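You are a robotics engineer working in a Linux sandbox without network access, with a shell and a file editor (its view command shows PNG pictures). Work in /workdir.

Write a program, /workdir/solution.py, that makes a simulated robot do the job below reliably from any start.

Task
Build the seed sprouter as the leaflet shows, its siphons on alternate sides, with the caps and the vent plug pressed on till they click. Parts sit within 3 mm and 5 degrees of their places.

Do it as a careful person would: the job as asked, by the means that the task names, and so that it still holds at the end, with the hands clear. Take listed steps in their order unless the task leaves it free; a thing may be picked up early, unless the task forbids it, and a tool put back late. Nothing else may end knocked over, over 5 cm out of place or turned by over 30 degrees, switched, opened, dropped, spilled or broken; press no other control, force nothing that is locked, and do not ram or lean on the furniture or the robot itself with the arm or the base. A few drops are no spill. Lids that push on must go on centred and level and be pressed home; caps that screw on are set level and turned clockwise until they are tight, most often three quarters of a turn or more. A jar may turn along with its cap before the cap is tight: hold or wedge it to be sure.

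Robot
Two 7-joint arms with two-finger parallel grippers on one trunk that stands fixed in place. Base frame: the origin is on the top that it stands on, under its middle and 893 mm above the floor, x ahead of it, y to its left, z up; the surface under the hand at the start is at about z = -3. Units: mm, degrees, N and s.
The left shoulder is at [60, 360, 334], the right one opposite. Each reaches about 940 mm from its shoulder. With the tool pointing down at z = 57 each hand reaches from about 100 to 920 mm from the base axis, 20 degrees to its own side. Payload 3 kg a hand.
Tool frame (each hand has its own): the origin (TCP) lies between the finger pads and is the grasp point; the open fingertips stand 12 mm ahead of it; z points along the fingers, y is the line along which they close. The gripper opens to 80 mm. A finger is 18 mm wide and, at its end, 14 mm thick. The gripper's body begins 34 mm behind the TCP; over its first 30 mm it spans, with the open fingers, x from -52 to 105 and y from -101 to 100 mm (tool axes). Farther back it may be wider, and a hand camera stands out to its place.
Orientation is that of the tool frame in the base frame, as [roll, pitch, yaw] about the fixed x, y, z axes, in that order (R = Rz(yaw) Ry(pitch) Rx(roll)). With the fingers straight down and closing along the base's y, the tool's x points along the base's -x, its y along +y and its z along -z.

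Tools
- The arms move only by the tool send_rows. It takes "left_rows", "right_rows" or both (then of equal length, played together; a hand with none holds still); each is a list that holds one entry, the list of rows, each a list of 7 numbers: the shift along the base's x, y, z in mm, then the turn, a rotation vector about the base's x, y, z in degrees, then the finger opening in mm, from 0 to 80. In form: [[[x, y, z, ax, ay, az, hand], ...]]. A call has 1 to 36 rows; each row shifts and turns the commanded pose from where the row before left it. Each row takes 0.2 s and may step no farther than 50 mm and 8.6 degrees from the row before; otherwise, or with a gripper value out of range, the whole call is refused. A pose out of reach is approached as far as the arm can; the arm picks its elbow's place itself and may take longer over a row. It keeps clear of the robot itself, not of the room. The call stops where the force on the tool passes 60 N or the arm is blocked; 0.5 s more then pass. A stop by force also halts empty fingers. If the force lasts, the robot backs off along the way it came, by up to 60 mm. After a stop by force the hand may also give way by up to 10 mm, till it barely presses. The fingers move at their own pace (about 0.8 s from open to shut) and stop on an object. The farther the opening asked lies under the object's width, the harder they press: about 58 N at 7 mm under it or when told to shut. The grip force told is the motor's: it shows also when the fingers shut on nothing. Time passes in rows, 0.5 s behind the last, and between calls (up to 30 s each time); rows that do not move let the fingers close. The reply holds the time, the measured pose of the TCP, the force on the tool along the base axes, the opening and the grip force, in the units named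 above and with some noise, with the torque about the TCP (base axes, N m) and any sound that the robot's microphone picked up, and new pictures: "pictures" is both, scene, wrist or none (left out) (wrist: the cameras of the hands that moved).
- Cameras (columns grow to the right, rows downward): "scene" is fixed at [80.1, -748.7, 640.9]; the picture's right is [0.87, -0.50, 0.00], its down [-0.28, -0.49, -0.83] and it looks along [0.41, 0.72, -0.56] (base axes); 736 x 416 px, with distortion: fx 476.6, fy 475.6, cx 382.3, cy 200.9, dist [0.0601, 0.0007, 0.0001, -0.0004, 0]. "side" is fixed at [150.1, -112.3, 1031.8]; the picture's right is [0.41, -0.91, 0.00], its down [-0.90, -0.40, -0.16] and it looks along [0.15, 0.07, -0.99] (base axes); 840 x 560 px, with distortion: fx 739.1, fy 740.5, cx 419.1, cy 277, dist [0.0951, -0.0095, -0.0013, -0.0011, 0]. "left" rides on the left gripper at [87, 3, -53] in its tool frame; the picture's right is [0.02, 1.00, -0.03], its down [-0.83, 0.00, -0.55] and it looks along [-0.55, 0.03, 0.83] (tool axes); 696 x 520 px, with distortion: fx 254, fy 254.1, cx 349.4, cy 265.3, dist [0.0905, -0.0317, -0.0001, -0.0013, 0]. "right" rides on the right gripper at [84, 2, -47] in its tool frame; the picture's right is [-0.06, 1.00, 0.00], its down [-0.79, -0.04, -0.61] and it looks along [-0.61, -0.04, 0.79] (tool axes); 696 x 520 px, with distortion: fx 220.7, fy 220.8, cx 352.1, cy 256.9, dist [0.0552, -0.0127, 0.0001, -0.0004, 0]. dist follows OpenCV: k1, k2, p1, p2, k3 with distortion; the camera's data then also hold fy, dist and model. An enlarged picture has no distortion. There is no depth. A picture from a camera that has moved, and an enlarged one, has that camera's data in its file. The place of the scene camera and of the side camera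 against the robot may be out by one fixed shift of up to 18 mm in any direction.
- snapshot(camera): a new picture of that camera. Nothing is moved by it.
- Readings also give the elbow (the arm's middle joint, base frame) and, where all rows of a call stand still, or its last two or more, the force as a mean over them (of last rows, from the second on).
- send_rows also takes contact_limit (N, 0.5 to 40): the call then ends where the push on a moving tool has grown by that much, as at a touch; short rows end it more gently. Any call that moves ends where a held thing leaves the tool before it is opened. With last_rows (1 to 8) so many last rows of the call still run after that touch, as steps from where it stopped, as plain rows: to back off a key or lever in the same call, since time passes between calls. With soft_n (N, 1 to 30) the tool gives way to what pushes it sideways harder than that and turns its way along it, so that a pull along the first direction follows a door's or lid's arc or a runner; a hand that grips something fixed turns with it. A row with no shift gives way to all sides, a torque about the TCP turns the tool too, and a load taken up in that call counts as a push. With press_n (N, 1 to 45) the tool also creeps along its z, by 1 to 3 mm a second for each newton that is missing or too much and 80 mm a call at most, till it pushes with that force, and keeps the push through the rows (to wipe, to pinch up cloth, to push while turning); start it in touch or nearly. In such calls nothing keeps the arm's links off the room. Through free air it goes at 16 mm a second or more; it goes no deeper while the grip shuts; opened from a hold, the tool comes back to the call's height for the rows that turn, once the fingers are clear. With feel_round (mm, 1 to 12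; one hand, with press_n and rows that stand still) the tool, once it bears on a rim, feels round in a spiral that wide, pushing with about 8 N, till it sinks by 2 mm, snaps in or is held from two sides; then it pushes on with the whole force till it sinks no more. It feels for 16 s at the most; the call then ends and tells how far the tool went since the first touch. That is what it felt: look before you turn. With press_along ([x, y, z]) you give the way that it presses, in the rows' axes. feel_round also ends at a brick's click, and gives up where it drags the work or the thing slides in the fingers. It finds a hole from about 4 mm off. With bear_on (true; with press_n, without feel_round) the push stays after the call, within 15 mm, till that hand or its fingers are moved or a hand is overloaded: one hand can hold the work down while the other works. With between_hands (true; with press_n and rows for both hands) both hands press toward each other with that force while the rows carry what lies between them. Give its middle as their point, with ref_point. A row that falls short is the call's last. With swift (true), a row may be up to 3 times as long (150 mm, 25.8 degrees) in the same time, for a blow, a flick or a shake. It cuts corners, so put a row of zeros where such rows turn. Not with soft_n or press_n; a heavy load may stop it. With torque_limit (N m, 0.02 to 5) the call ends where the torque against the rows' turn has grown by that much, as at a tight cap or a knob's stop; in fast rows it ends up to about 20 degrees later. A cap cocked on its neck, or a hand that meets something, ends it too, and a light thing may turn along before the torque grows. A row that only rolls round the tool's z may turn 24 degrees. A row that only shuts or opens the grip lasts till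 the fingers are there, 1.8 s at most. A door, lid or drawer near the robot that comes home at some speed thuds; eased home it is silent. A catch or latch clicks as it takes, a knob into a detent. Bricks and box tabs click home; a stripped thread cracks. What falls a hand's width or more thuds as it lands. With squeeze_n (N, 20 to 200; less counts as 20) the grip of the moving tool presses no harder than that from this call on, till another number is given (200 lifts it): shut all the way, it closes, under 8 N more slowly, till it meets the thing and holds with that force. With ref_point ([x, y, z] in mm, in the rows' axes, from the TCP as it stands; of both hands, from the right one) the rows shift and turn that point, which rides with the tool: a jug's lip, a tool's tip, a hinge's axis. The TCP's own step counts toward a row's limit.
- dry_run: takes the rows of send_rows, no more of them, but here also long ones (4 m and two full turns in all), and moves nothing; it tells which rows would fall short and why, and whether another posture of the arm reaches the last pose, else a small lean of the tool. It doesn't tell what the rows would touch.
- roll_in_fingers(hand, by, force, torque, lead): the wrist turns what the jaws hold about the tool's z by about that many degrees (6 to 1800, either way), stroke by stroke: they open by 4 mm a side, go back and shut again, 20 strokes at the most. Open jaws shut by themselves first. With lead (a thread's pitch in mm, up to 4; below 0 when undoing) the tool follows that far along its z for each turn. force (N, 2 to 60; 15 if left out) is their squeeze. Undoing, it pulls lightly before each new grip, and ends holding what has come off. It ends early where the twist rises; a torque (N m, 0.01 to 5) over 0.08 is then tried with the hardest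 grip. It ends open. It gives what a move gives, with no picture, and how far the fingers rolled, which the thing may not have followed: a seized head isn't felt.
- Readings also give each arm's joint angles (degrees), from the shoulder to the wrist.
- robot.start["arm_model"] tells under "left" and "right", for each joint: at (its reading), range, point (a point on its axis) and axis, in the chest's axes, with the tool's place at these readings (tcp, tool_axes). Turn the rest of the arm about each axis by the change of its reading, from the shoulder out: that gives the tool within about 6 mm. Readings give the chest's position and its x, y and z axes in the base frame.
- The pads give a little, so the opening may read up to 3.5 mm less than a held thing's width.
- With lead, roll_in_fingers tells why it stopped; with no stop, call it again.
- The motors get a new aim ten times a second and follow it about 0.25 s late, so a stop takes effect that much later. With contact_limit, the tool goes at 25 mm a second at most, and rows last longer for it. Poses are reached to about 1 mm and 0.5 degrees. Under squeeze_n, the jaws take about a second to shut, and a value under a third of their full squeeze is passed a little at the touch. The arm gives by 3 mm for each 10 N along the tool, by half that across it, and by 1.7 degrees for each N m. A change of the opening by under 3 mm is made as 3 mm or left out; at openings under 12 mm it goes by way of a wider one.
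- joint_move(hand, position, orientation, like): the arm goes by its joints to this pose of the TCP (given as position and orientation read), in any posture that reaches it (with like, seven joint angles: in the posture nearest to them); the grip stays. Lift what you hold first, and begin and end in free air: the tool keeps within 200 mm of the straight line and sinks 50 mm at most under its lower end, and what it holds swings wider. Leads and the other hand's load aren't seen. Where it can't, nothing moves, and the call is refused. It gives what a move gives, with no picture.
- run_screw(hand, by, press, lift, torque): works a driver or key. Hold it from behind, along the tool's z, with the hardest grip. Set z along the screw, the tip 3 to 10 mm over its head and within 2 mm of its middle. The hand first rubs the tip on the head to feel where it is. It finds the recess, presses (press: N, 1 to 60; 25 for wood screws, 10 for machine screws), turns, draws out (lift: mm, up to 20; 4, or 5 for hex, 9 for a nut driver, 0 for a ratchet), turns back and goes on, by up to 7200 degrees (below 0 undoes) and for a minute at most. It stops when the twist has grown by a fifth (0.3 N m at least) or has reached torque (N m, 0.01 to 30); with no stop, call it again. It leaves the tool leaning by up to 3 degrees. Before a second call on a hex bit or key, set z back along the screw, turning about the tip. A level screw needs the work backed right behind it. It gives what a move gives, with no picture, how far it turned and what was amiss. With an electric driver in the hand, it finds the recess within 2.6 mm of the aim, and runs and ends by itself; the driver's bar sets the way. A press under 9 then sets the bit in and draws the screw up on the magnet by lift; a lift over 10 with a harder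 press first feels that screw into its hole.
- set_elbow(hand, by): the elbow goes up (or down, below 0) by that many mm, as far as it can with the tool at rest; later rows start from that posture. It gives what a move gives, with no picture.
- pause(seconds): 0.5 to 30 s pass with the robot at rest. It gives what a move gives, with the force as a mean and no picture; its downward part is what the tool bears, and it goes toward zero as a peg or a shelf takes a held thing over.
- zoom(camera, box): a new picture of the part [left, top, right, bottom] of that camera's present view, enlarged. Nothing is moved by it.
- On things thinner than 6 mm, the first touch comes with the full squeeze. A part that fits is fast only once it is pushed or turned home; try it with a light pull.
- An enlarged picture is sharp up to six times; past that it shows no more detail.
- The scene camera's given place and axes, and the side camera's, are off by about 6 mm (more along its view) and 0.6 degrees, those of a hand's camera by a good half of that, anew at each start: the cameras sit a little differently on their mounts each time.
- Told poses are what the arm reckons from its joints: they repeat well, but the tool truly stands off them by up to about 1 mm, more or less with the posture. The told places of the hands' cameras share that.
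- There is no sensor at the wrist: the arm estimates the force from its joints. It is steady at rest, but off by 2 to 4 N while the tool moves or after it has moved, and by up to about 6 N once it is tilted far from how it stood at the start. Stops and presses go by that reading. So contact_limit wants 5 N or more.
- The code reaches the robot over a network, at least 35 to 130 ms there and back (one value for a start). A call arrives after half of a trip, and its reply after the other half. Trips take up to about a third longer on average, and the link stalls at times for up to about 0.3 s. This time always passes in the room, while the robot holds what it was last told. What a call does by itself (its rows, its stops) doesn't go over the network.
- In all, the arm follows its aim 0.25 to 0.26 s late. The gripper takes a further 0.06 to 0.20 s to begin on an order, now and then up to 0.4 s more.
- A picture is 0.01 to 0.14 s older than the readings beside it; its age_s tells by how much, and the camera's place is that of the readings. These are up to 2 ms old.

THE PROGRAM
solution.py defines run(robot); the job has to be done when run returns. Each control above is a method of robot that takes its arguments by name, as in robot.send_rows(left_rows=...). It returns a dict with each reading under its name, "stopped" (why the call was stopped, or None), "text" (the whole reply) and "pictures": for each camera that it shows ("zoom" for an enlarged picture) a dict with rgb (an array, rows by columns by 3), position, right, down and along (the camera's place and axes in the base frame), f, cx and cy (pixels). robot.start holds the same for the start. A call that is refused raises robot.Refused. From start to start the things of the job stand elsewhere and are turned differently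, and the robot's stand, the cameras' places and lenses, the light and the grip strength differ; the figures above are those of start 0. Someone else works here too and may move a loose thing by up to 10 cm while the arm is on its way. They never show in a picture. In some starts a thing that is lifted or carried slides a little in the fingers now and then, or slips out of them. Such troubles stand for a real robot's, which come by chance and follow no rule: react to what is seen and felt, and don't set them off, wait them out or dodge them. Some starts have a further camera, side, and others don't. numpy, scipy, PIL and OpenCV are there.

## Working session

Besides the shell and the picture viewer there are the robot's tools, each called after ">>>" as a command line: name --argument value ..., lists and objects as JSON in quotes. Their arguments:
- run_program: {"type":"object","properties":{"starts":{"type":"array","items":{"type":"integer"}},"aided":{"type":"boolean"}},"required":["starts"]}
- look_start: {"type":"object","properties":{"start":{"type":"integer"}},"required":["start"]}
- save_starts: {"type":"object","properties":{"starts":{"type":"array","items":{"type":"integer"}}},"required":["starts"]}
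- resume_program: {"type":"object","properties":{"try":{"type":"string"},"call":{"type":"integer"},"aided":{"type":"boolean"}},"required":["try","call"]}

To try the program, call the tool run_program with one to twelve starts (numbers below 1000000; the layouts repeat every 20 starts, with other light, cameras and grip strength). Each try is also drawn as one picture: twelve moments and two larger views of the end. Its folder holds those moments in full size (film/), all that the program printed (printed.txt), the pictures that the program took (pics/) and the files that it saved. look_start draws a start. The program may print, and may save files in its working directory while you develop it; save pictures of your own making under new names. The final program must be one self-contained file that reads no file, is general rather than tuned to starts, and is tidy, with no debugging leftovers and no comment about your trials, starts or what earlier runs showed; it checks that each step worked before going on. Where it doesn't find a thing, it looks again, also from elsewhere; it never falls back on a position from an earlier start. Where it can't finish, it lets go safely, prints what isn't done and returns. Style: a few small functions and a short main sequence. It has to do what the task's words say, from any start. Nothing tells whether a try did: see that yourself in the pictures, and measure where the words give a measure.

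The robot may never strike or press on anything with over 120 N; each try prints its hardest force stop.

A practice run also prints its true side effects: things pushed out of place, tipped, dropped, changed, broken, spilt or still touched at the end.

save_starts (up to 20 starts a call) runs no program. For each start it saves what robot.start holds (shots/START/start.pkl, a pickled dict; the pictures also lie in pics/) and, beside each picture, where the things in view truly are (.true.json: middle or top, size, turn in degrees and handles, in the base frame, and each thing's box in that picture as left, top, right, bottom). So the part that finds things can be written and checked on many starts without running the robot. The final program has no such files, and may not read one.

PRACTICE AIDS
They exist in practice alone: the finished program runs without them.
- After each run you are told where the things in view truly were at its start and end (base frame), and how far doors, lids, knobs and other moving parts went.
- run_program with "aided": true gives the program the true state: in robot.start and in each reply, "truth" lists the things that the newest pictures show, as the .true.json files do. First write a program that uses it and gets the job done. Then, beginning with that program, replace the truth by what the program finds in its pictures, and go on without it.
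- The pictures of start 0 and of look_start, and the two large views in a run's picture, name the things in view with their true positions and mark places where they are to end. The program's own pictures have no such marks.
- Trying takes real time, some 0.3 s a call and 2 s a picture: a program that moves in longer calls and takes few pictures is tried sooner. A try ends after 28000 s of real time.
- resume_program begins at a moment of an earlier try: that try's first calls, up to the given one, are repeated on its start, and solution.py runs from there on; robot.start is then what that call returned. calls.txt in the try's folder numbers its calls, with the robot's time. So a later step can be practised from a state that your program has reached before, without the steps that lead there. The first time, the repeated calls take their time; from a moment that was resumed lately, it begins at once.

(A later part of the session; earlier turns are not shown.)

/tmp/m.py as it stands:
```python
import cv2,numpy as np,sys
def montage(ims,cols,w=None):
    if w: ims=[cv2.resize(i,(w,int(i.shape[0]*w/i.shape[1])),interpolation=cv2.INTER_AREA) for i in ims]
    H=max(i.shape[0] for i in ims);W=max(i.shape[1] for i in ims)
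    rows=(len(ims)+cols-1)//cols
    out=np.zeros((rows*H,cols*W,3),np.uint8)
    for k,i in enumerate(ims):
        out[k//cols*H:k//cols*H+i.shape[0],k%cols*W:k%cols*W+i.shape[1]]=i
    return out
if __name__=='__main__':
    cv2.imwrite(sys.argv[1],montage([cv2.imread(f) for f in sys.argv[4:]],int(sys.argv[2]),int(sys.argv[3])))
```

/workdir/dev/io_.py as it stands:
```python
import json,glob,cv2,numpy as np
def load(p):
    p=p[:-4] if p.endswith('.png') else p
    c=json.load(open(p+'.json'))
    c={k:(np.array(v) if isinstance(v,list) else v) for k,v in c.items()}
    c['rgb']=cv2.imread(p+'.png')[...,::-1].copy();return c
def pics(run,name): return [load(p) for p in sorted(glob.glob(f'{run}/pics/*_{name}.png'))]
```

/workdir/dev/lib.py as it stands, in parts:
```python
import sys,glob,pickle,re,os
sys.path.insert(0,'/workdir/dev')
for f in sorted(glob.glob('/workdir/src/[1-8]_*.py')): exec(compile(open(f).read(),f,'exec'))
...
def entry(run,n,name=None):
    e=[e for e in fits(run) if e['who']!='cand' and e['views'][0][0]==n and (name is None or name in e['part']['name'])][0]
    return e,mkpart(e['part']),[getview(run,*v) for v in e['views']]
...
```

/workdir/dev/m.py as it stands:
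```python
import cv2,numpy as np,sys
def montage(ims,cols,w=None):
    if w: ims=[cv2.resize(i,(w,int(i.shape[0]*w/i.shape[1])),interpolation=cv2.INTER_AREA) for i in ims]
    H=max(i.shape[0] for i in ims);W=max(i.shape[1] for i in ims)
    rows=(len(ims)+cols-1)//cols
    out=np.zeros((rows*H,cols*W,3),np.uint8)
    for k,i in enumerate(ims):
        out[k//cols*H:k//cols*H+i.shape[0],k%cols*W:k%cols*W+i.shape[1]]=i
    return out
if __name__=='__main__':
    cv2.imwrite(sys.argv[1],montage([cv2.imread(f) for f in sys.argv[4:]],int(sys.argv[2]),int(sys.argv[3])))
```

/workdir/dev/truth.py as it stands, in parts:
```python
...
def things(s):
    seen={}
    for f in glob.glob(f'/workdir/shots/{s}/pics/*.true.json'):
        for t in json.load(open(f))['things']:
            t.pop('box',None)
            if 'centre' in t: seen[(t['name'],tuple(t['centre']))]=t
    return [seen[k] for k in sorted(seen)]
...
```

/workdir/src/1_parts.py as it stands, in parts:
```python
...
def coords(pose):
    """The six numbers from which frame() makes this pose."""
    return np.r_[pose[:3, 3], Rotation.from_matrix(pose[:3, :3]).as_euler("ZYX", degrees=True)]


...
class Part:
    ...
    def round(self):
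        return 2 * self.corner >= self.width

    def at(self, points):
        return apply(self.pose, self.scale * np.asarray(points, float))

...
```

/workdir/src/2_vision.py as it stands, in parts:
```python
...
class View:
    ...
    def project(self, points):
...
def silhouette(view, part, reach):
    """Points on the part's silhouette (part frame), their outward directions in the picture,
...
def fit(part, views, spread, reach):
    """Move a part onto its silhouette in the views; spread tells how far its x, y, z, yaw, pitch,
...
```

>>> run_program --starts '[0,2,3,5,7,8,9,10,11,12]'

```text
start 0: the program ran to its end; ended at 109 s after 76 calls; force stops 0; side effects: none; picture: runs/013_start0/film.png
truly, at the start (base frame, mm): sprouting tier middle [425.0, -354.0, 24.0], turned 74.0 degrees; sprouting tier middle [393.0, -183.0, 24.0], turned -159.0 degrees; sprouting tier middle [316.0, 273.0, 24.0], turned 95.0 degrees; sprouter lid middle [346.0, 120.0, 19.0], turned -173.0 degrees; siphon cap middle [231.0, 124.0, 14.0], turned 105.0 degrees; siphon cap middle [226.0, 91.0, 14.0], turned 44.0 degrees; siphon cap middle [284.0, -218.0, 14.0], turned -168.0 degrees; vent plug middle [323.0, -354.0, 17.0], turned 9.0 degrees; sprouter leaflet middle [565.0, -15.0, 124.0], turned -81.0 degrees
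truly, at the end (base frame, mm): sprouting tier middle [425.0, -354.0, 24.0], turned 74.0 degrees; sprouting tier middle [393.0, -183.0, 24.0], turned -159.0 degrees; sprouting tier middle [316.0, 273.0, 24.0], turned 95.0 degrees; sprouter lid middle [346.0, 120.0, 19.0], turned -173.0 degrees; siphon cap middle [231.0, 124.0, 14.0], turned 105.0 degrees; siphon cap middle [226.0, 91.0, 14.0], turned 44.0 degrees; siphon cap middle [284.0, -218.0, 14.0], turned -168.0 degrees; vent plug middle [323.0, -354.0, 17.0], turned 9.0 degrees; misting bottle trigger middle [188.0, 492.0, 182.0], turned to -0.0 degrees (shut 0.0, open 20.0); misting bottle middle [158.0, 492.0, 112.0], turned 179.0 degrees
truly, parts that move: misting bottle trigger turns from 0 (shut) to 20 (open) degrees: -0 at the start, -0 to -0 on the way, -0 at the end
! green tier : the green tier was not found
! green tier : the green tier was not found
! the green tier could not be fitted

start 2: the program ran to its end; ended at 527 s after 307 calls; force stops 0; side effects: none; picture: runs/013_start2/film.png
truly, at the start (base frame, mm): sprouting tier middle [346.0, -332.0, 17.0], turned 179.0 degrees; sprouting tier middle [394.0, 84.0, 17.0], turned -76.0 degrees; sprouting tier middle [422.0, 224.0, 17.0], turned 17.0 degrees; sprouter lid middle [355.0, -194.0, 12.0], turned 8.0 degrees; siphon cap middle [273.0, 172.0, 8.0], turned -169.0 degrees; siphon cap middle [262.0, 114.0, 8.0], turned 81.0 degrees; siphon cap middle [210.0, -214.0, 8.0], turned -146.0 degrees; vent plug middle [214.0, -345.0, 12.0], turned 102.0 degrees; sprouter leaflet middle [598.0, -100.0, 119.0], turned -97.0 degrees; drip dish middle [352.0, -55.0, 24.0], turned -96.0 degrees
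truly, at the end (base frame, mm): sprouting tier middle [351.0, -54.0, 60.0], turned -97.0 degrees; sprouting tier middle [351.0, -53.0, 90.0], turned 83.0 degrees; sprouting tier middle [350.0, -52.0, 120.0], turned -97.0 degrees; sprouter lid middle [350.0, -52.0, 145.0], turned -7.0 degrees; siphon cap middle [349.0, -79.0, 61.0], turned -89.0 degrees; siphon cap middle [354.0, -28.0, 90.0], turned 81.0 degrees; siphon cap middle [347.0, -78.0, 120.0], turned -126.0 degrees; vent plug middle [350.0, -52.0, 160.0], turned -178.0 degrees; misting bottle middle [315.0, 517.0, 105.0], turned 164.0 degrees
truly, parts that move: misting bottle trigger turns from 0 (shut) to 20 (open) degrees: -0 at the start, -0 to -0 on the way, -0 at the end

start 3: the program ran to its end; ended at 603 s after 327 calls; force stops 0; side effects: none; picture: runs/013_start3/film.png
truly, at the start (base frame, mm): sprouting tier middle [432.0, -335.0, 17.0], turned -47.0 degrees; sprouting tier middle [401.0, -187.0, 17.0], turned 113.0 degrees; sprouting tier middle [329.0, 125.0, 17.0], turned 105.0 degrees; sprouter lid middle [297.0, 261.0, 12.0], turned 93.0 degrees; siphon cap middle [191.0, 143.0, 8.0], turned 97.0 degrees; siphon cap middle [213.0, 75.0, 8.0], turned 17.0 degrees; siphon cap middle [278.0, -225.0, 8.0], turned -60.0 degrees; vent plug middle [294.0, -328.0, 10.0], turned -68.0 degrees; sprouter leaflet middle [568.0, -25.0, 118.0], turned -77.0 degrees; drip dish middle [342.0, -36.0, 24.0], turned -77.0 degrees; sprouter kit board middle [314.0, -42.0, 0.0], turned -77.0 degrees
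truly, at the end (base frame, mm): sprouting tier middle [344.0, -34.0, 59.0], turned -77.0 degrees; sprouting tier middle [344.0, -34.0, 89.0], turned 103.0 degrees; sprouting tier middle [345.0, -33.0, 118.0], turned -77.0 degrees; sprouter lid middle [345.0, -34.0, 143.0], turned 103.0 degrees; siphon cap middle [350.0, -59.0, 60.0], turned -162.0 degrees; siphon cap middle [338.0, -9.0, 89.0], turned 118.0 degrees; siphon cap middle [351.0, -58.0, 119.0], turned 1.0 degrees; vent plug middle [345.0, -34.0, 158.0], turned -56.0 degrees; misting bottle trigger middle [144.0, 491.0, 175.0], turned to -0.0 degrees (shut 0.0, open 20.0)
truly, parts that move: misting bottle trigger turns from 0 (shut) to 20 (open) degrees: -0 at the start, -0 to -0 on the way, -0 at the end
! lid : the right arm stopped in row 9 (right hand): the held thing left the tool; the commanded pose is now the measured one

start 5: the program ran to its end; ended at 576 s after 326 calls; force stops 0; side effects: none; picture: runs/013_start5/film.png
truly, at the start (base frame, mm): sprouting tier middle [373.0, -369.0, 22.0], turned 141.0 degrees; sprouting tier middle [364.0, 97.0, 22.0], turned 121.0 degrees; sprouting tier middle [394.0, -200.0, 22.0], turned 88.0 degrees; sprouter lid middle [363.0, 247.0, 17.0], turned 179.0 degrees; siphon cap middle [257.0, 141.0, 12.0], turned -70.0 degrees; siphon cap middle [264.0, 61.0, 12.0], turned -55.0 degrees; siphon cap middle [262.0, -248.0, 12.0], turned -44.0 degrees; vent plug middle [272.0, -374.0, 16.0], turned -87.0 degrees; sprouter leaflet middle [596.0, -64.0, 123.0], turned -86.0 degrees; drip dish middle [362.0, -68.0, 28.0], turned -87.0 degrees; sprouter kit board middle [332.0, -69.0, 5.0], turned -87.0 degrees
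truly, at the end (base frame, mm): sprouting tier middle [363.0, -68.0, 64.0], turned -87.0 degrees; sprouting tier middle [363.0, -67.0, 94.0], turned 93.0 degrees; sprouting tier middle [363.0, -66.0, 124.0], turned -87.0 degrees; sprouter lid middle [363.0, -66.0, 148.0], turned -177.0 degrees; siphon cap middle [364.0, -94.0, 65.0], turned -130.0 degrees; siphon cap middle [362.0, -42.0, 95.0], turned -55.0 degrees; siphon cap middle [365.0, -92.0, 124.0], turned 16.0 degrees; vent plug middle [363.0, -66.0, 164.0], turned -35.0 degrees; misting bottle middle [236.0, 491.0, 110.0], turned 173.0 degrees
truly, parts that move: misting bottle trigger turns from 0 (shut) to 20 (open) degrees: -0 at the start, -0 to -0 on the way, -0 at the end
! purple tier : the purple tier is no longer where it was

start 7: the program ran to its end; ended at 671 s after 393 calls; force stops 0; side effects: none; picture: runs/013_start7/film.png
truly, at the start (base frame, mm): sprouting tier middle [384.0, -205.0, 23.0], turned 100.0 degrees; sprouting tier middle [321.0, 238.0, 23.0], turned 83.0 degrees; sprouting tier middle [341.0, 105.0, 23.0], turned 94.0 degrees; sprouter lid middle [393.0, -353.0, 18.0], turned -120.0 degrees; siphon cap middle [200.0, 126.0, 14.0], turned -76.0 degrees; siphon cap middle [222.0, 68.0, 14.0], turned 47.0 degrees; siphon cap middle [280.0, -225.0, 14.0], turned 10.0 degrees; vent plug middle [294.0, -366.0, 18.0], turned -80.0 degrees; sprouter leaflet middle [554.0, 38.0, 126.0], turned -80.0 degrees
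truly, at the end (base frame, mm): sprouting tier middle [342.0, -53.0, 65.0], turned -80.0 degrees; sprouting tier middle [341.0, -53.0, 94.0], turned 100.0 degrees; sprouting tier middle [340.0, -52.0, 124.0], turned -80.0 degrees; sprouter lid middle [340.0, -52.0, 148.0], turned -80.0 degrees; siphon cap middle [346.0, -78.0, 66.0], turned 25.0 degrees; siphon cap middle [337.0, -28.0, 95.0], turned 148.0 degrees; siphon cap middle [345.0, -77.0, 124.0], turned 69.0 degrees; vent plug middle [340.0, -52.0, 163.0], turned -53.0 degrees
! green tier : the green tier is no longer where it was
! lid : the right arm stopped in row 4 (right hand): the held thing left the tool; the commanded pose is now the measured one
! lid : the right arm stopped in row 12 (right hand): the held thing left the tool; the commanded pose is now the measured one

start 8: the program ran to its end; ended at 527 s after 298 calls; force stops 0; side effects: none; picture: runs/013_start8/film.png
truly, at the start (base frame, mm): sprouting tier middle [353.0, 198.0, 19.0], turned 0.0 degrees; sprouting tier middle [333.0, -257.0, 19.0], turned 86.0 degrees; sprouting tier middle [338.0, 48.0, 19.0], turned 87.0 degrees; sprouter lid middle [309.0, -395.0, 14.0], turned -108.0 degrees; siphon cap middle [225.0, 104.0, 10.0], turned -69.0 degrees; siphon cap middle [232.0, 39.0, 10.0], turned -21.0 degrees; siphon cap middle [189.0, -262.0, 10.0], turned -164.0 degrees; vent plug middle [183.0, -381.0, 12.0], turned -162.0 degrees; sprouter leaflet middle [549.0, -191.0, 122.0], turned -92.0 degrees; misting bottle trigger middle [271.0, 453.0, 178.0], turned to -0.0 degrees (shut 0.0, open 20.0); misting bottle middle [242.0, 460.0, 108.0], turned 167.0 degrees
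truly, at the end (base frame, mm): sprouting tier middle [316.0, -108.0, 61.0], turned -93.0 degrees; sprouting tier middle [317.0, -107.0, 91.0], turned 87.0 degrees; sprouting tier middle [318.0, -107.0, 120.0], turned -93.0 degrees; sprouter lid middle [318.0, -107.0, 144.0], turned -3.0 degrees; siphon cap middle [315.0, -134.0, 62.0], turned -128.0 degrees; siphon cap middle [318.0, -82.0, 91.0], turned -108.0 degrees; siphon cap middle [316.0, -132.0, 120.0], turned -84.0 degrees; vent plug middle [318.0, -107.0, 160.0], turned -62.0 degrees; misting bottle trigger middle [271.0, 453.0, 178.0], turned to -0.0 degrees (shut 0.0, open 20.0); misting bottle middle [242.0, 460.0, 108.0], turned 167.0 degrees; sprouter leaflet middle [549.0, -191.0, 122.0], turned -92.0 degrees
truly, parts that move: misting bottle trigger turns from 0 (shut) to 20 (open) degrees: -0 at the start, -0 to -0 on the way, -0 at the end
! green tier : the green tier is no longer where it was

start 9: the program ran to its end; ended at 519 s after 284 calls; force stops 0; side effects: none; picture: runs/013_start9/film.png
truly, at the start (base frame, mm): sprouting tier middle [416.0, 33.0, 20.0], turned 75.0 degrees; sprouting tier middle [357.0, -276.0, 20.0], turned -3.0 degrees; sprouting tier middle [439.0, 182.0, 20.0], turned 63.0 degrees; sprouter lid middle [297.0, -421.0, 15.0], turned 71.0 degrees; siphon cap middle [299.0, 97.0, 10.0], turned 87.0 degrees; siphon cap middle [289.0, 30.0, 10.0], turned -69.0 degrees; siphon cap middle [213.0, -245.0, 10.0], turned 7.0 degrees; vent plug middle [191.0, -369.0, 13.0], turned -99.0 degrees; sprouter leaflet middle [564.0, -220.0, 120.0], turned -100.0 degrees; misting bottle middle [362.0, 458.0, 108.0], turned 160.0 degrees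; drip dish middle [359.0, -114.0, 26.0], turned -100.0 degrees
truly, at the end (base frame, mm): sprouting tier middle [360.0, -113.0, 63.0], turned -100.0 degrees; sprouting tier middle [361.0, -113.0, 93.0], turned 80.0 degrees; sprouting tier middle [361.0, -113.0, 123.0], turned -100.0 degrees; sprouter lid middle [361.0, -113.0, 147.0], turned 170.0 degrees; siphon cap middle [355.0, -139.0, 63.0], turned 88.0 degrees; siphon cap middle [365.0, -88.0, 93.0], turned -86.0 degrees; siphon cap middle [357.0, -138.0, 123.0], turned 64.0 degrees; vent plug middle [361.0, -113.0, 163.0], turned -20.0 degrees; misting bottle middle [362.0, 458.0, 108.0], turned 160.0 degrees; sprouter leaflet middle [564.0, -220.0, 120.0], turned -100.0 degrees
truly, parts that move: misting bottle trigger turns from 0 (shut) to 20 (open) degrees: -0 at the start, -0 to -0 on the way, -0 at the end

start 10: the program ran to its end; ended at 545 s after 323 calls; force stops 0; side effects: none; picture: runs/013_start10/film.png
truly, at the start (base frame, mm): sprouting tier middle [358.0, 66.0, 17.0], turned 95.0 degrees; sprouting tier middle [359.0, 233.0, 17.0], turned 101.0 degrees; sprouting tier middle [374.0, -381.0, 17.0], turned 127.0 degrees; sprouter lid middle [377.0, -212.0, 12.0], turned 100.0 degrees; siphon cap middle [230.0, 137.0, 8.0], turned 36.0 degrees; siphon cap middle [251.0, 54.0, 8.0], turned 134.0 degrees; siphon cap middle [254.0, -235.0, 8.0], turned -55.0 degrees; vent plug middle [256.0, -372.0, 12.0], turned -88.0 degrees; sprouter leaflet middle [593.0, -43.0, 114.0], turned -85.0 degrees; drip dish middle [347.0, -66.0, 24.0], turned -88.0 degrees; sprouter kit board middle [318.0, -67.0, 0.0], turned -88.0 degrees
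truly, at the end (base frame, mm): sprouting tier middle [346.0, -66.0, 60.0], turned -87.0 degrees; sprouting tier middle [347.0, -66.0, 89.0], turned 92.0 degrees; sprouting tier middle [346.0, -67.0, 119.0], turned -88.0 degrees; sprouter lid middle [346.0, -66.0, 144.0], turned 92.0 degrees; siphon cap middle [347.0, -91.0, 60.0], turned 57.0 degrees; siphon cap middle [345.0, -40.0, 90.0], turned 115.0 degrees; siphon cap middle [347.0, -92.0, 120.0], turned 2.0 degrees; vent plug middle [346.0, -66.0, 160.0], turned -29.0 degrees; misting bottle trigger middle [253.0, 489.0, 175.0], turned to -0.0 degrees (shut 0.0, open 20.0); misting bottle middle [223.0, 493.0, 105.0], turned 172.0 degrees
truly, parts that move: misting bottle trigger turns from 0 (shut) to 20 (open) degrees: -0 at the start, -0 to -0 on the way, -0 at the end
! green tier : the green tier is no longer where it was

start 11: the program ran to its end; ended at 600 s after 335 calls; force stops 0; side effects: none; picture: runs/013_start11/film.png
truly, at the start (base frame, mm): sprouting tier middle [334.0, 101.0, 19.0], turned 95.0 degrees; sprouting tier middle [375.0, -197.0, 19.0], turned 83.0 degrees; sprouting tier middle [319.0, 252.0, 19.0], turned 84.0 degrees; sprouter lid middle [371.0, -364.0, 14.0], turned 90.0 degrees; siphon cap middle [208.0, 145.0, 10.0], turned 8.0 degrees; siphon cap middle [211.0, 71.0, 10.0], turned -151.0 degrees; siphon cap middle [222.0, -229.0, 10.0], turned 110.0 degrees; vent plug middle [267.0, -369.0, 14.0], turned -83.0 degrees; sprouter leaflet middle [565.0, -61.0, 117.0], turned -87.0 degrees; misting bottle trigger middle [197.0, 485.0, 177.0], turned to -0.0 degrees (shut 0.0, open 20.0); drip dish middle [334.0, -61.0, 26.0], turned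 -83.0 degrees
truly, at the end (base frame, mm): sprouting tier middle [333.0, -59.0, 61.0], turned -84.0 degrees; sprouting tier middle [333.0, -59.0, 91.0], turned 96.0 degrees; sprouting tier middle [332.0, -59.0, 120.0], turned -84.0 degrees; sprouter lid middle [333.0, -58.0, 144.0], turned 96.0 degrees; siphon cap middle [336.0, -85.0, 62.0], turned 28.0 degrees; siphon cap middle [330.0, -33.0, 91.0], turned 106.0 degrees; siphon cap middle [335.0, -84.0, 121.0], turned 166.0 degrees; vent plug middle [333.0, -58.0, 160.0], turned -14.0 degrees; misting bottle trigger middle [197.0, 485.0, 177.0], turned to -0.0 degrees (shut 0.0, open 20.0); misting bottle middle [167.0, 487.0, 108.0], turned 177.0 degrees
truly, parts that move: misting bottle trigger turns from 0 (shut) to 20 (open) degrees: -0 at the start, -0 to -0 on the way, -0 at the end
! cap : the cap is no longer where it was
! purple tier : the right arm stopped in row 14 (right hand): the held thing left the tool; the commanded pose is now the measured one

start 12: the program ran to its end; ended at 486 s after 265 calls; force stops 0; side effects: none; picture: runs/013_start12/film.png
truly, at the start (base frame, mm): sprouting tier middle [374.0, 200.0, 19.0], turned 79.0 degrees; sprouting tier middle [303.0, -79.0, 19.0], turned 66.0 degrees; sprouting tier middle [391.0, 351.0, 19.0], turned -103.0 degrees; sprouter lid middle [248.0, -241.0, 14.0], turned -172.0 degrees; siphon cap middle [268.0, 274.0, 9.0], turned -90.0 degrees; siphon cap middle [250.0, 226.0, 9.0], turned -99.0 degrees; siphon cap middle [184.0, -79.0, 9.0], turned 96.0 degrees; vent plug middle [168.0, -182.0, 12.0], turned -29.0 degrees; misting bottle trigger middle [366.0, 628.0, 177.0], turned to -0.0 degrees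 (shut 0.0, open 20.0); sprouter leaflet middle [527.0, -89.0, 124.0], turned -100.0 degrees; misting bottle middle [338.0, 639.0, 107.0], turned 158.0 degrees; drip dish middle [317.0, 67.0, 25.0], turned -102.0 degrees; sprouter kit board middle [288.0, 74.0, 2.0], turned -102.0 degrees
truly, at the end (base frame, mm): sprouting tier middle [319.0, 68.0, 61.0], turned -102.0 degrees; sprouting tier middle [320.0, 68.0, 90.0], turned 78.0 degrees; sprouting tier middle [320.0, 68.0, 120.0], turned -102.0 degrees; sprouter lid middle [321.0, 68.0, 145.0], turned -102.0 degrees; siphon cap middle [313.0, 43.0, 62.0], turned -35.0 degrees; siphon cap middle [325.0, 93.0, 91.0], turned 175.0 degrees; siphon cap middle [315.0, 43.0, 121.0], turned 179.0 degrees; vent plug middle [321.0, 68.0, 160.0], turned 0.0 degrees
truly, parts that move: misting bottle trigger turns from 0 (shut) to 20 (open) degrees: -0 at the start, -0 to -0 on the way, -0 at the end
! FELT cap [ 0.12  0.27  1.44 -0.17 -0.41 -0.  ] 1 [ 0.9 -0.2  0.3]
```

```bash
cd /workdir; ls runs/013_start3 runs/013_start3/film | tr '\n' ' '; python3 - <<'EOF'
import cv2,numpy as np
ims=[cv2.imread(f'runs/013_start{s}/film.png')[600:,:660] for s in (3,12,8,11)]
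cv2.imwrite('/tmp/o.png',cv2.resize(np.vstack([np.hstack(ims[:2]),np.hstack(ims[2:])]),None,fx=1.2,fy=1.2,interpolation=cv2.INTER_CUBIC))
EOF
for s in 3 12; do grep -E "^(fit (inspect|find_dish) (dish|[a-z]* tier|lid)|PLAN)" runs/013_start$s/log.txt | sed 's/score.*q [0-9.]*//; s/ d \[.*//' | awk '{$1=$1};1' | cut -c1-70 | paste - - ; done
```

```text
runs/013_start3: calls.txt film film.png fits.pkl log.txt pics printed.txt solution.py  runs/013_start3/film: 00_0s.png 01_27s.png 02_54s.png 03_82s.png 04_114s.png 05_149s.png 06_202s.png 07_258s.png 08_324s.png 09_411s.png 10_508s.png 11_603s.png fit find_dish dish [21, 23] [342.61 -35.07 -0.64 13.47 -0. 0. ]	PLAN green tier right [ 17. -52.42 28.25 180. 0. 0. ]
fit inspect dish [62] [341.95 -35.28 -1.36 -76.48 0. -0.02]	fit inspect green tier [81] [341.98 -34.41 40.65 -76.82 0.05 0.1 ]
PLAN cap right [ 0. 0. 15. 80. 0. 0.]	fit inspect green tier [86] [341.91 -34.2 40.68 -76.82 0.1 0.02]
PLAN orange tier right [-17. 52.42 28.26 0. 0. 0. ]	fit inspect green tier [121] [342.18 -33.92 40.78 -76.52 0.04 0.09]
fit inspect orange tier [140] [342.68 -32.87 70.02 103.49 -0.03 0.02]	PLAN cap left [ 0. 0. 15. -100. 0. 0.]
fit inspect orange tier [145] [343.23 -32.33 70.77 103.45 -0.13 -0.12]	PLAN purple tier left [ 52.42 17. 28.26 -90. 0. 0. ]
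fit inspect orange tier [181] [343.75 -32.54 70.93 103.37 -0.2 -0.08]	fit inspect purple tier [201] [344.34 -32.62 100.55 -76.82 0.11 0.02]
PLAN cap left [ 0. 0. 15. -60. 0. 0.]	fit inspect purple tier [206] [344.47 -32.49 100.23 -76.82 0.11 0.09]
PLAN lid right [ 0. 0. 24.8 100. 0. 0. ]	fit inspect purple tier [244] [343.68 -32.5 99.72 -76.49 0.05 -0.01]
PLAN lid right [ 0. 0. 24.8 100. 0. 0. ]	fit inspect purple tier [272] [343.71 -32.56 99.7 -76.52 0.08 -0.06]
fit inspect lid [291] [343.44 -31.75 129.12 13.54 0.08 0.06]	PLAN plug left [ 0. 0. 23.82 -40. 0. 0. ]
fit inspect lid [296] [343.98 -31.54 129.68 13.51 -0.06 -0.06]	
fit find_dish dish [21, 23] [316.96 67.62 0.86 77.79 -0. -0. ]	PLAN green tier left [ 52.65 17. 28.42 -90. 0. 0. ]
fit inspect dish [63] [ 317.17 67.43 1.22 -102.21 0.04 0.04]	fit inspect green tier [82] [ 318.05 67.43 43.19 -102.35 0.04 -0.04]
PLAN cap right [ 0. 0. 15. 120. 0. 0.]	fit inspect green tier [87] [ 318.17 66.92 42.02 -102.39 -0.08 -0.03]
PLAN orange tier right [-17. 52.65 28.41 0. 0. 0. ]	fit inspect green tier [112] [ 318.77 67.75 41.77 -102.27 0. -0.04]
fit inspect orange tier [131] [318.99 67.25 71.57 77.23 0.09 -0.02]	PLAN cap right [ 0. 0. 15. -100. 0. 0.]
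fit inspect orange tier [136] [319.06 67.4 71.33 77.2 0.02 -0.02]	PLAN purple tier left [-52.65 -17. 28.41 90. 0. 0. ]
fit inspect orange tier [160] [319.43 69.23 72.72 77.63 0.03 -0.04]	fit inspect purple tier [179] [ 320.36 68.76 102.38 -102.5 0.04 0.04]
PLAN cap left [ 0. 0. 15. -80. 0. 0.]	fit inspect purple tier [186] [ 320.45 68.66 102. -102.51 -0.03 0.09]
PLAN lid left [ 0. 0. 24.84 -80. 0. 0. ]	fit inspect purple tier [210] [ 320.53 68.97 102.21 -102.46 -0.01 0.06
fit inspect lid [229] [321.03 68.59 131.67 -12.13 -0.02 0.06]	PLAN plug left [ 0. 0. 23.86 -20. 0. 0. ]
fit inspect lid [234] [321.15 68.54 131.9 -12.14 0.05 -0.01]	
```

View /tmp/o.png

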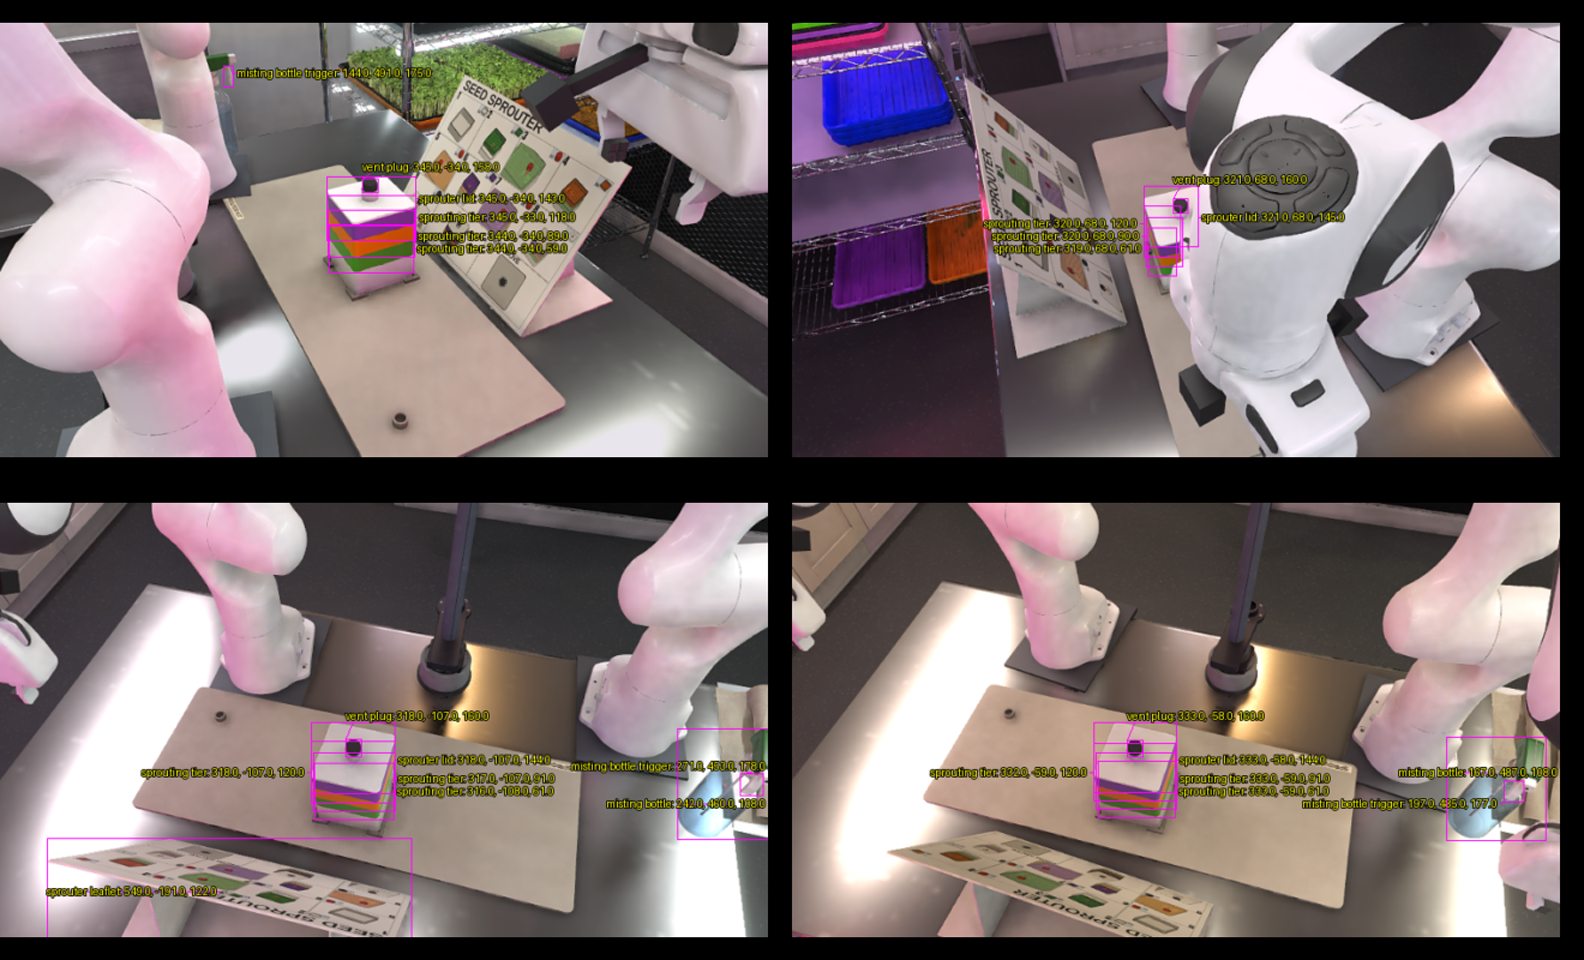

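```bash
cd /workdir && for s in 3 7 11; do grep -B2 -A1 "^!.*held thing" runs/013_start$s/log.txt | grep send | sed 's/q \[.*\] //' | cut -c1-190; done; echo; for f in runs/013_*/log.txt; do grep -H "^SLID" $f; done | sed 's|runs/013_start||;s|/log.txt:SLID||' | python3 -c "
import sys,re,numpy as np
for l in sys.stdin:
    v=np.array(re.search(r'\[(.*)\]',l).group(1).split(),float); q=float(l.split('[')[0].split()[-1])
    if abs(v).max()>1.2 or q<0.7: print(' '.join(l.split()))
"; echo; grep -H "^PRESSED" runs/013_*/log.txt | sed 's|runs/013_start||;s|/log.txt:PRESSED||' | python3 -c "
import sys,re,numpy as np
for l in sys.stdin:
    a,b=[np.array(x.split(),float) for x in re.findall(r'\[(.*?)\]',l)]
    print(l.split()[0],a[:3],l.split(']')[1].split()[0],b[2],end=' | ')
"; echo; grep "fit survey green" runs/013_start0/log.txt | cut -c1-170; grep -E "mount|find_dish" runs/013_start0/log.txt; grep -B9 -A1 "FELT" runs/013_start12/log.txt | sed 's/q \[.*\] //' | cut -c1-250
```

```text
   254 460.5 send_ r  [297.4, 260.0, 43.9] F [-0.4, -0.4, -1.5] w 26.4 
   255 462.8 send_ r  [309.7, 179.6, 141.3] F [-0.8, -0.2, 0.6] w 0.0 {'stopped': 'row 9 (right hand): the held thing left the tool; the commanded pose is now the measured ', 'heard': 'thud'
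   256 464.2 send_ r  [309.6, 179.7, 141.1] F [0.7, -0.6, 0.6] w 12.0 
   290 488.9 send_ r  [392.5, -352.9, 49.3] F [0.6, 0.9, -0.2] w 0.0 {'stopped': 'row 4 (right hand): the held thing left the tool; the commanded pose is now the measured ', 'head pan, tilt'
   291 490.2 send_ r  [392.5, -352.9, 49.3] F [0.6, 1.1, -0.3] w 12.0 {'head pan, tilt': [1.4, 64.7]}
   319 535.4 send_ r  [392.2, -353.1, 49.1] F [0.1, -0.2, -1.4] w 26.5 {'head pan, tilt': [1.4, 64.7]}
   320 538.2 send_ r  [371.8, -233.0, 165.7] F [0.7, 0.1, -0.1] w 0.0 {'stopped': 'row 12 (right hand): the held thing left the tool; the commanded pose is now the measured', 'head pan, tilt
   321 539.8 send_ r  [371.9, -232.9, 165.7] F [0.6, 0.0, -0.1] w 12.0 {'head pan, tilt': [1.4, 64.7]}
   208 363.1 send_ r  [297.8, 201.8, 50.0] F [0.1, 0.3, -3.0] w 2.9 
   209 366.4 send_ r  [359.1, 108.6, 129.4] F [-0.4, 0.4, -1.3] w 0.0 {'stopped': 'row 14 (right hand): the held thing left the tool; the commanded pose is now the measured', 'heard': 'thud'
   210 368.0 send_ r  [359.2, 108.6, 129.3] F [-0.4, 0.3, -1.1] w 12.1 

11 cap 1.0 [ 0.03 0.15 -3.23 -0. 0. -0. ] 15.0
11 lid 0.68 [ 0.09 -0.56 0.56 0.17 0.15 0.06] 25.8
11 plug 0.79 [-0.08 0.09 -3.12 -0. -0. -0. ] 21.9
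12 cap 0.52 [ 0. -0.03 0.71 0. -0. 0. ] 15.6
12 lid 0.8 [-0.13 -0.02 -1.7 0.28 -0.23 0.53] 26.4
2 cap 0.5 [ 0. -0.07 -0.02 0. -0. 0. ] 16.1
2 cap 0.5 [ 0. -0.07 -0.02 0. 0. 0. ] 16.1
3 cap 0.52 [-0. -0.11 -0.29 0. -0. 0. ] 15.9
3 cap 0.0 [-0. -0. -0. 0. 0. -0.] 15.7
3 plug 0.53 [ 0.03 -0.04 -0.13 0. 0. 0. ] 22.1
5 cap 0.52 [-0. -0.1 0.67 0. 0. 0. ] 15.8
5 purple tier 0.9 [-0.13 -0.08 0.98 -0.16 -1.88 -0.16] 2.9
7 orange tier 0.9 [ 0.06 -0.15 -0.38 0.38 1.9 0.32] 3.0
7 cap 0.52 [-0.01 0.11 0.12 0. -0. -0. ] 16.0
7 plug 0.47 [-0.07 0.1 -2.1 -0. -0. -0. ] 22.2
8 cap 0.62 [-0. -0.02 -0.01 -0. 0. 0. ] 15.7
8 lid 0.96 [ 0.98 0.45 -5.44 1.16 0.07 -1.06] 25.2
9 cap 0.0 [ 0. -0. 0. 0. 0. 0.] 15.6
9 purple tier 1.0 [-0.54 -0.03 -1.71 -0.08 0.63 -0.26] 3.0

10 [ 0.08 -0.58 -0.68] 1 21.2 | 10 [ 0.52 -0.71 -0.66] 1 24.0 | 10 [ 0.46 -0.93 -0.13] 1 30.4 | 11 [0.01 0.11 0.01] 1 -1.1 | 11 [ 0.98  0.78 -0.91] 1 24.5 | 11 [ 0.53 -0.92  0.33] 1 21.1 | 12 [ 0.85 -0.64  0.42] 1 24.4 | 2 [0.2  0.33 0.38] 1 43.2 | 2 [ 1.42  0.28 -0.56] 1 39.4 | 2 [-0.57 -0.79 -0.72] 1 41.0 | 2 [-0.02 -1.69  0.6 ] 1 42.2 | 3 [0.48 0.01 0.28] 1 35.8 | 3 [ 0.4  -1.25 -0.2 ] 1 38.7 | 3 [ 0.62 -1.91 -0.36] 1 39.3 | 3 [ 0.92 -0.86  1.01] 1 23.8 | 5 [1.13 0.73 0.19] 1 38.5 | 5 [ 0.94 -0.83  0.53] 1 40.9 | 5 [ 0.88 -1.3   0.6 ] 1 33.8 | 5 [ 1.98 -1.46  1.83] 1 31.0 | 7 [-0.23  0.23 -0.78] 1 34.4 | 7 [ 0.23 -0.73 -0.52] 1 38.9 | 7 [ 0.72 -1.29 -0.22] 1 39.3 | 7 [ 0.11 -0.74  1.06] 1 17.5 | 8 [-0.32  0.03  0.38] 1 13.7 | 8 [-0.03  0.11  1.23] 1 28.2 | 9 [0.57 0.73 0.03] 1 31.5 | 9 [ 0.22 -0.37  0.67] 1 27.2 | 9 [-0.5  -1.36  0.81] 1 23.3 | 
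fit survey green tier [53] score 0.51 q 0.56 [ 425.45 -355.08    5.29  -15.63   -0.     -0.  ] d [-2.46  0.52 -0.   -1.1  -0.   -0.  ] 109.52
fit survey green tier [71] score 0.51 q 0.56 [ 425.24 -354.63    5.29  -15.68   -0.     -0.  ] d [-2.77  0.9  -0.   -1.16 -0.   -0.  ] 109.52
mount [-1.74  0.13  3.53  0.07 -0.06  0.19]
fit find_dish dish [21, 23] score 0.88 q 1.0 [350.7  -46.65   5.29   9.47  -0.    -0.  ] d [-1.07  1.54  5.29  0.47 -0.   -0.  ] 109.52
mount [-0.96 -1.16 -0.2   0.26  0.24 -0.26]
fit take cap [96] score  q 1.0 [266.85 272.86   0.67 -97.96   0.     0.01] d [ 0.07 -0.79 -0.2  -0.    0.    0.01] 108.26
   97 169.8 send_ r  [268.1, 273.3, 36.0] F [0.1, -2.7, 1.3] w 15.2 
   98 173.8 send_ r  [314.2, 43.8, 126.8] F [-0.5, 0.0, 1.3] w 15.2 
fit set_down cap [99] score  q 1.0 [314.1   42.8  111.6  -42.66   0.     0.01] d [-0.06  0.06 -0.07 -0.   -0.   -0.  ] 108.26
SLID cap 1.0 [ 0.08  0.02 -0.07 -0.    0.   -0.  ] 15.2
   100 175.6 send_ r  [313.8, 44.2, 96.5] F [0.2, -1.8, -1.9] w 15.2 
   101 177.6 send_ r {'contact_limit': 12} [313.3, 43.2, 75.7] F [1.3, 0.8, -2.5] w 15.2 {'stopped': 'row 7 (right hand): the force on the tool changed by as much as was asked; the commanded '}
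GAP cap [ 0.52  0.27  8.64 -0.27 -0.01 -0.  ] 0 [ 1.3  0.8 -2.5]
   102 179.6 send_ r {'press_n': 10, 'feel_round': 4} [312.9, 43.2, 68.5] F [0.9, -0.2, 0.3] w 15.2 {'stopped': 'row 5 (right hand): it sank and bears again, or is held from two sides; the commanded pos', 'the right tool went since the first touch': 
! FELT cap [ 0.12  0.27  1.44 -0.17 -0.41 -0.  ] 1 [ 0.9 -0.2  0.3]
   103 181.0 send_ r  [312.9, 43.2, 68.4] F [1.3, 0.1, -0.2] w 26.2 
```

```bash
cd /workdir && python3 - <<'EOF'
import sys; sys.path.insert(0,'/workdir/dev')
from lib import *
e,p,vs=entry('/workdir/runs/013_start0',53); v=vs[0]; p=replace(p,pose=e['new'])
pts,out,edges,f=silhouette(v,p,4)
print(np.sum((v.project(p.at(pts))-edges)*out,1)[::4].round(1)); print(f[::4].round())
a,q=fit(p,vs,[5,5,0,5,0,0,0.02],5); print(q,a.scale*110,coords(a.pose))
a,q=fit(p,vs,[5,5,10,5,0,0,0],5); print(q,a.scale*110,coords(a.pose))
print([(t['name'],t['size']) for t in things(0) if t['name'][-4:] in('tier','dish',' lid')])
for s in range(1,20): print([t['size'][0] for t in things(s) if t['name'][-4:] in('tier','dish')],end='')
for n in (54,):
  e,p,vs=entry('/workdir/runs/013_start0',n); a,q=fit(p,vs,[5,5,0,5,0,0,0.02],5); print(p.name,q,a.scale*110,coords(a.pose))
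t=np.nan_to_num(v.lab@np.float32([0,-1,0.2])); t=cv2.cvtColor(np.uint8(np.clip(t*5,0,255)),cv2.COLOR_GRAY2BGR)
cv2.imwrite('/tmp/o.png',cv2.resize(np.hstack([v.rgb[60:300,240:560,::-1],t[60:300,240:560]]),None,fx=2,fy=2))
EOF
```

```text
[ 2.2  1.5  1.5  1.5  1.5  1.5  1.5  1.3  1.1  0.2 -0.2  0.2  0.   0.2  0.2  0.2  0.2  0.   0.   0.   0.   0.   0.   0.2  0.   0.2 -0.2  0.   0.7  1.1  1.1  1.1  1.3  1.1  1.1  1.1]
[16. 15. 14. 15. 13. 13. 12. 14. 14. 22. 23. 22. 23. 21. 21. 23. 22. 23. 24. 24. 25. 25. 22. 21. 23. 21. 22. 21. 17. 15. 14. 14. 14. 15. 14. 16.]
0.9097222222222222 108.38581690222186 [ 425.79 -355.93    5.29  -15.66   -0.     -0.  ]
0.9097222222222222 109.52273261351841 [ 426.29 -356.89    1.15  -15.66   -0.     -0.  ]
[('sprouter lid', [108.0, 108.0, 27.0]), ('sprouting tier', [110.0, 110.0, 37.0]), ('sprouting tier', [110.0, 110.0, 37.0]), ('sprouting tier', [110.0, 110.0, 37.0])]
[109.0, 109.0, 109.0, 109.0][110.0, 110.0, 110.0, 110.0][108.0, 108.0, 108.0, 108.0][109.0, 109.0, 109.0, 109.0][109.0, 109.0, 109.0, 109.0][107.0, 107.0, 107.0, 107.0][107.0, 107.0, 107.0][107.0, 107.0, 107.0][110.0, 110.0, 110.0, 110.0][109.0, 109.0, 109.0, 109.0][108.0, 108.0, 108.0, 108.0][108.0, 108.0, 108.0, 108.0][108.0, 108.0, 108.0, 108.0][108.0, 108.0, 108.0, 108.0][110.0, 110.0, 110.0, 110.0][108.0, 108.0, 108.0, 108.0][110.0, 110.0, 110.0, 110.0][108.0, 108.0, 108.0, 108.0][107.0, 107.0, 107.0, 107.0]orange tier 0.9236111111111112 109.63614675327995 [ 392.61 -183.57    5.29  -68.54    0.      0.  ]
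```

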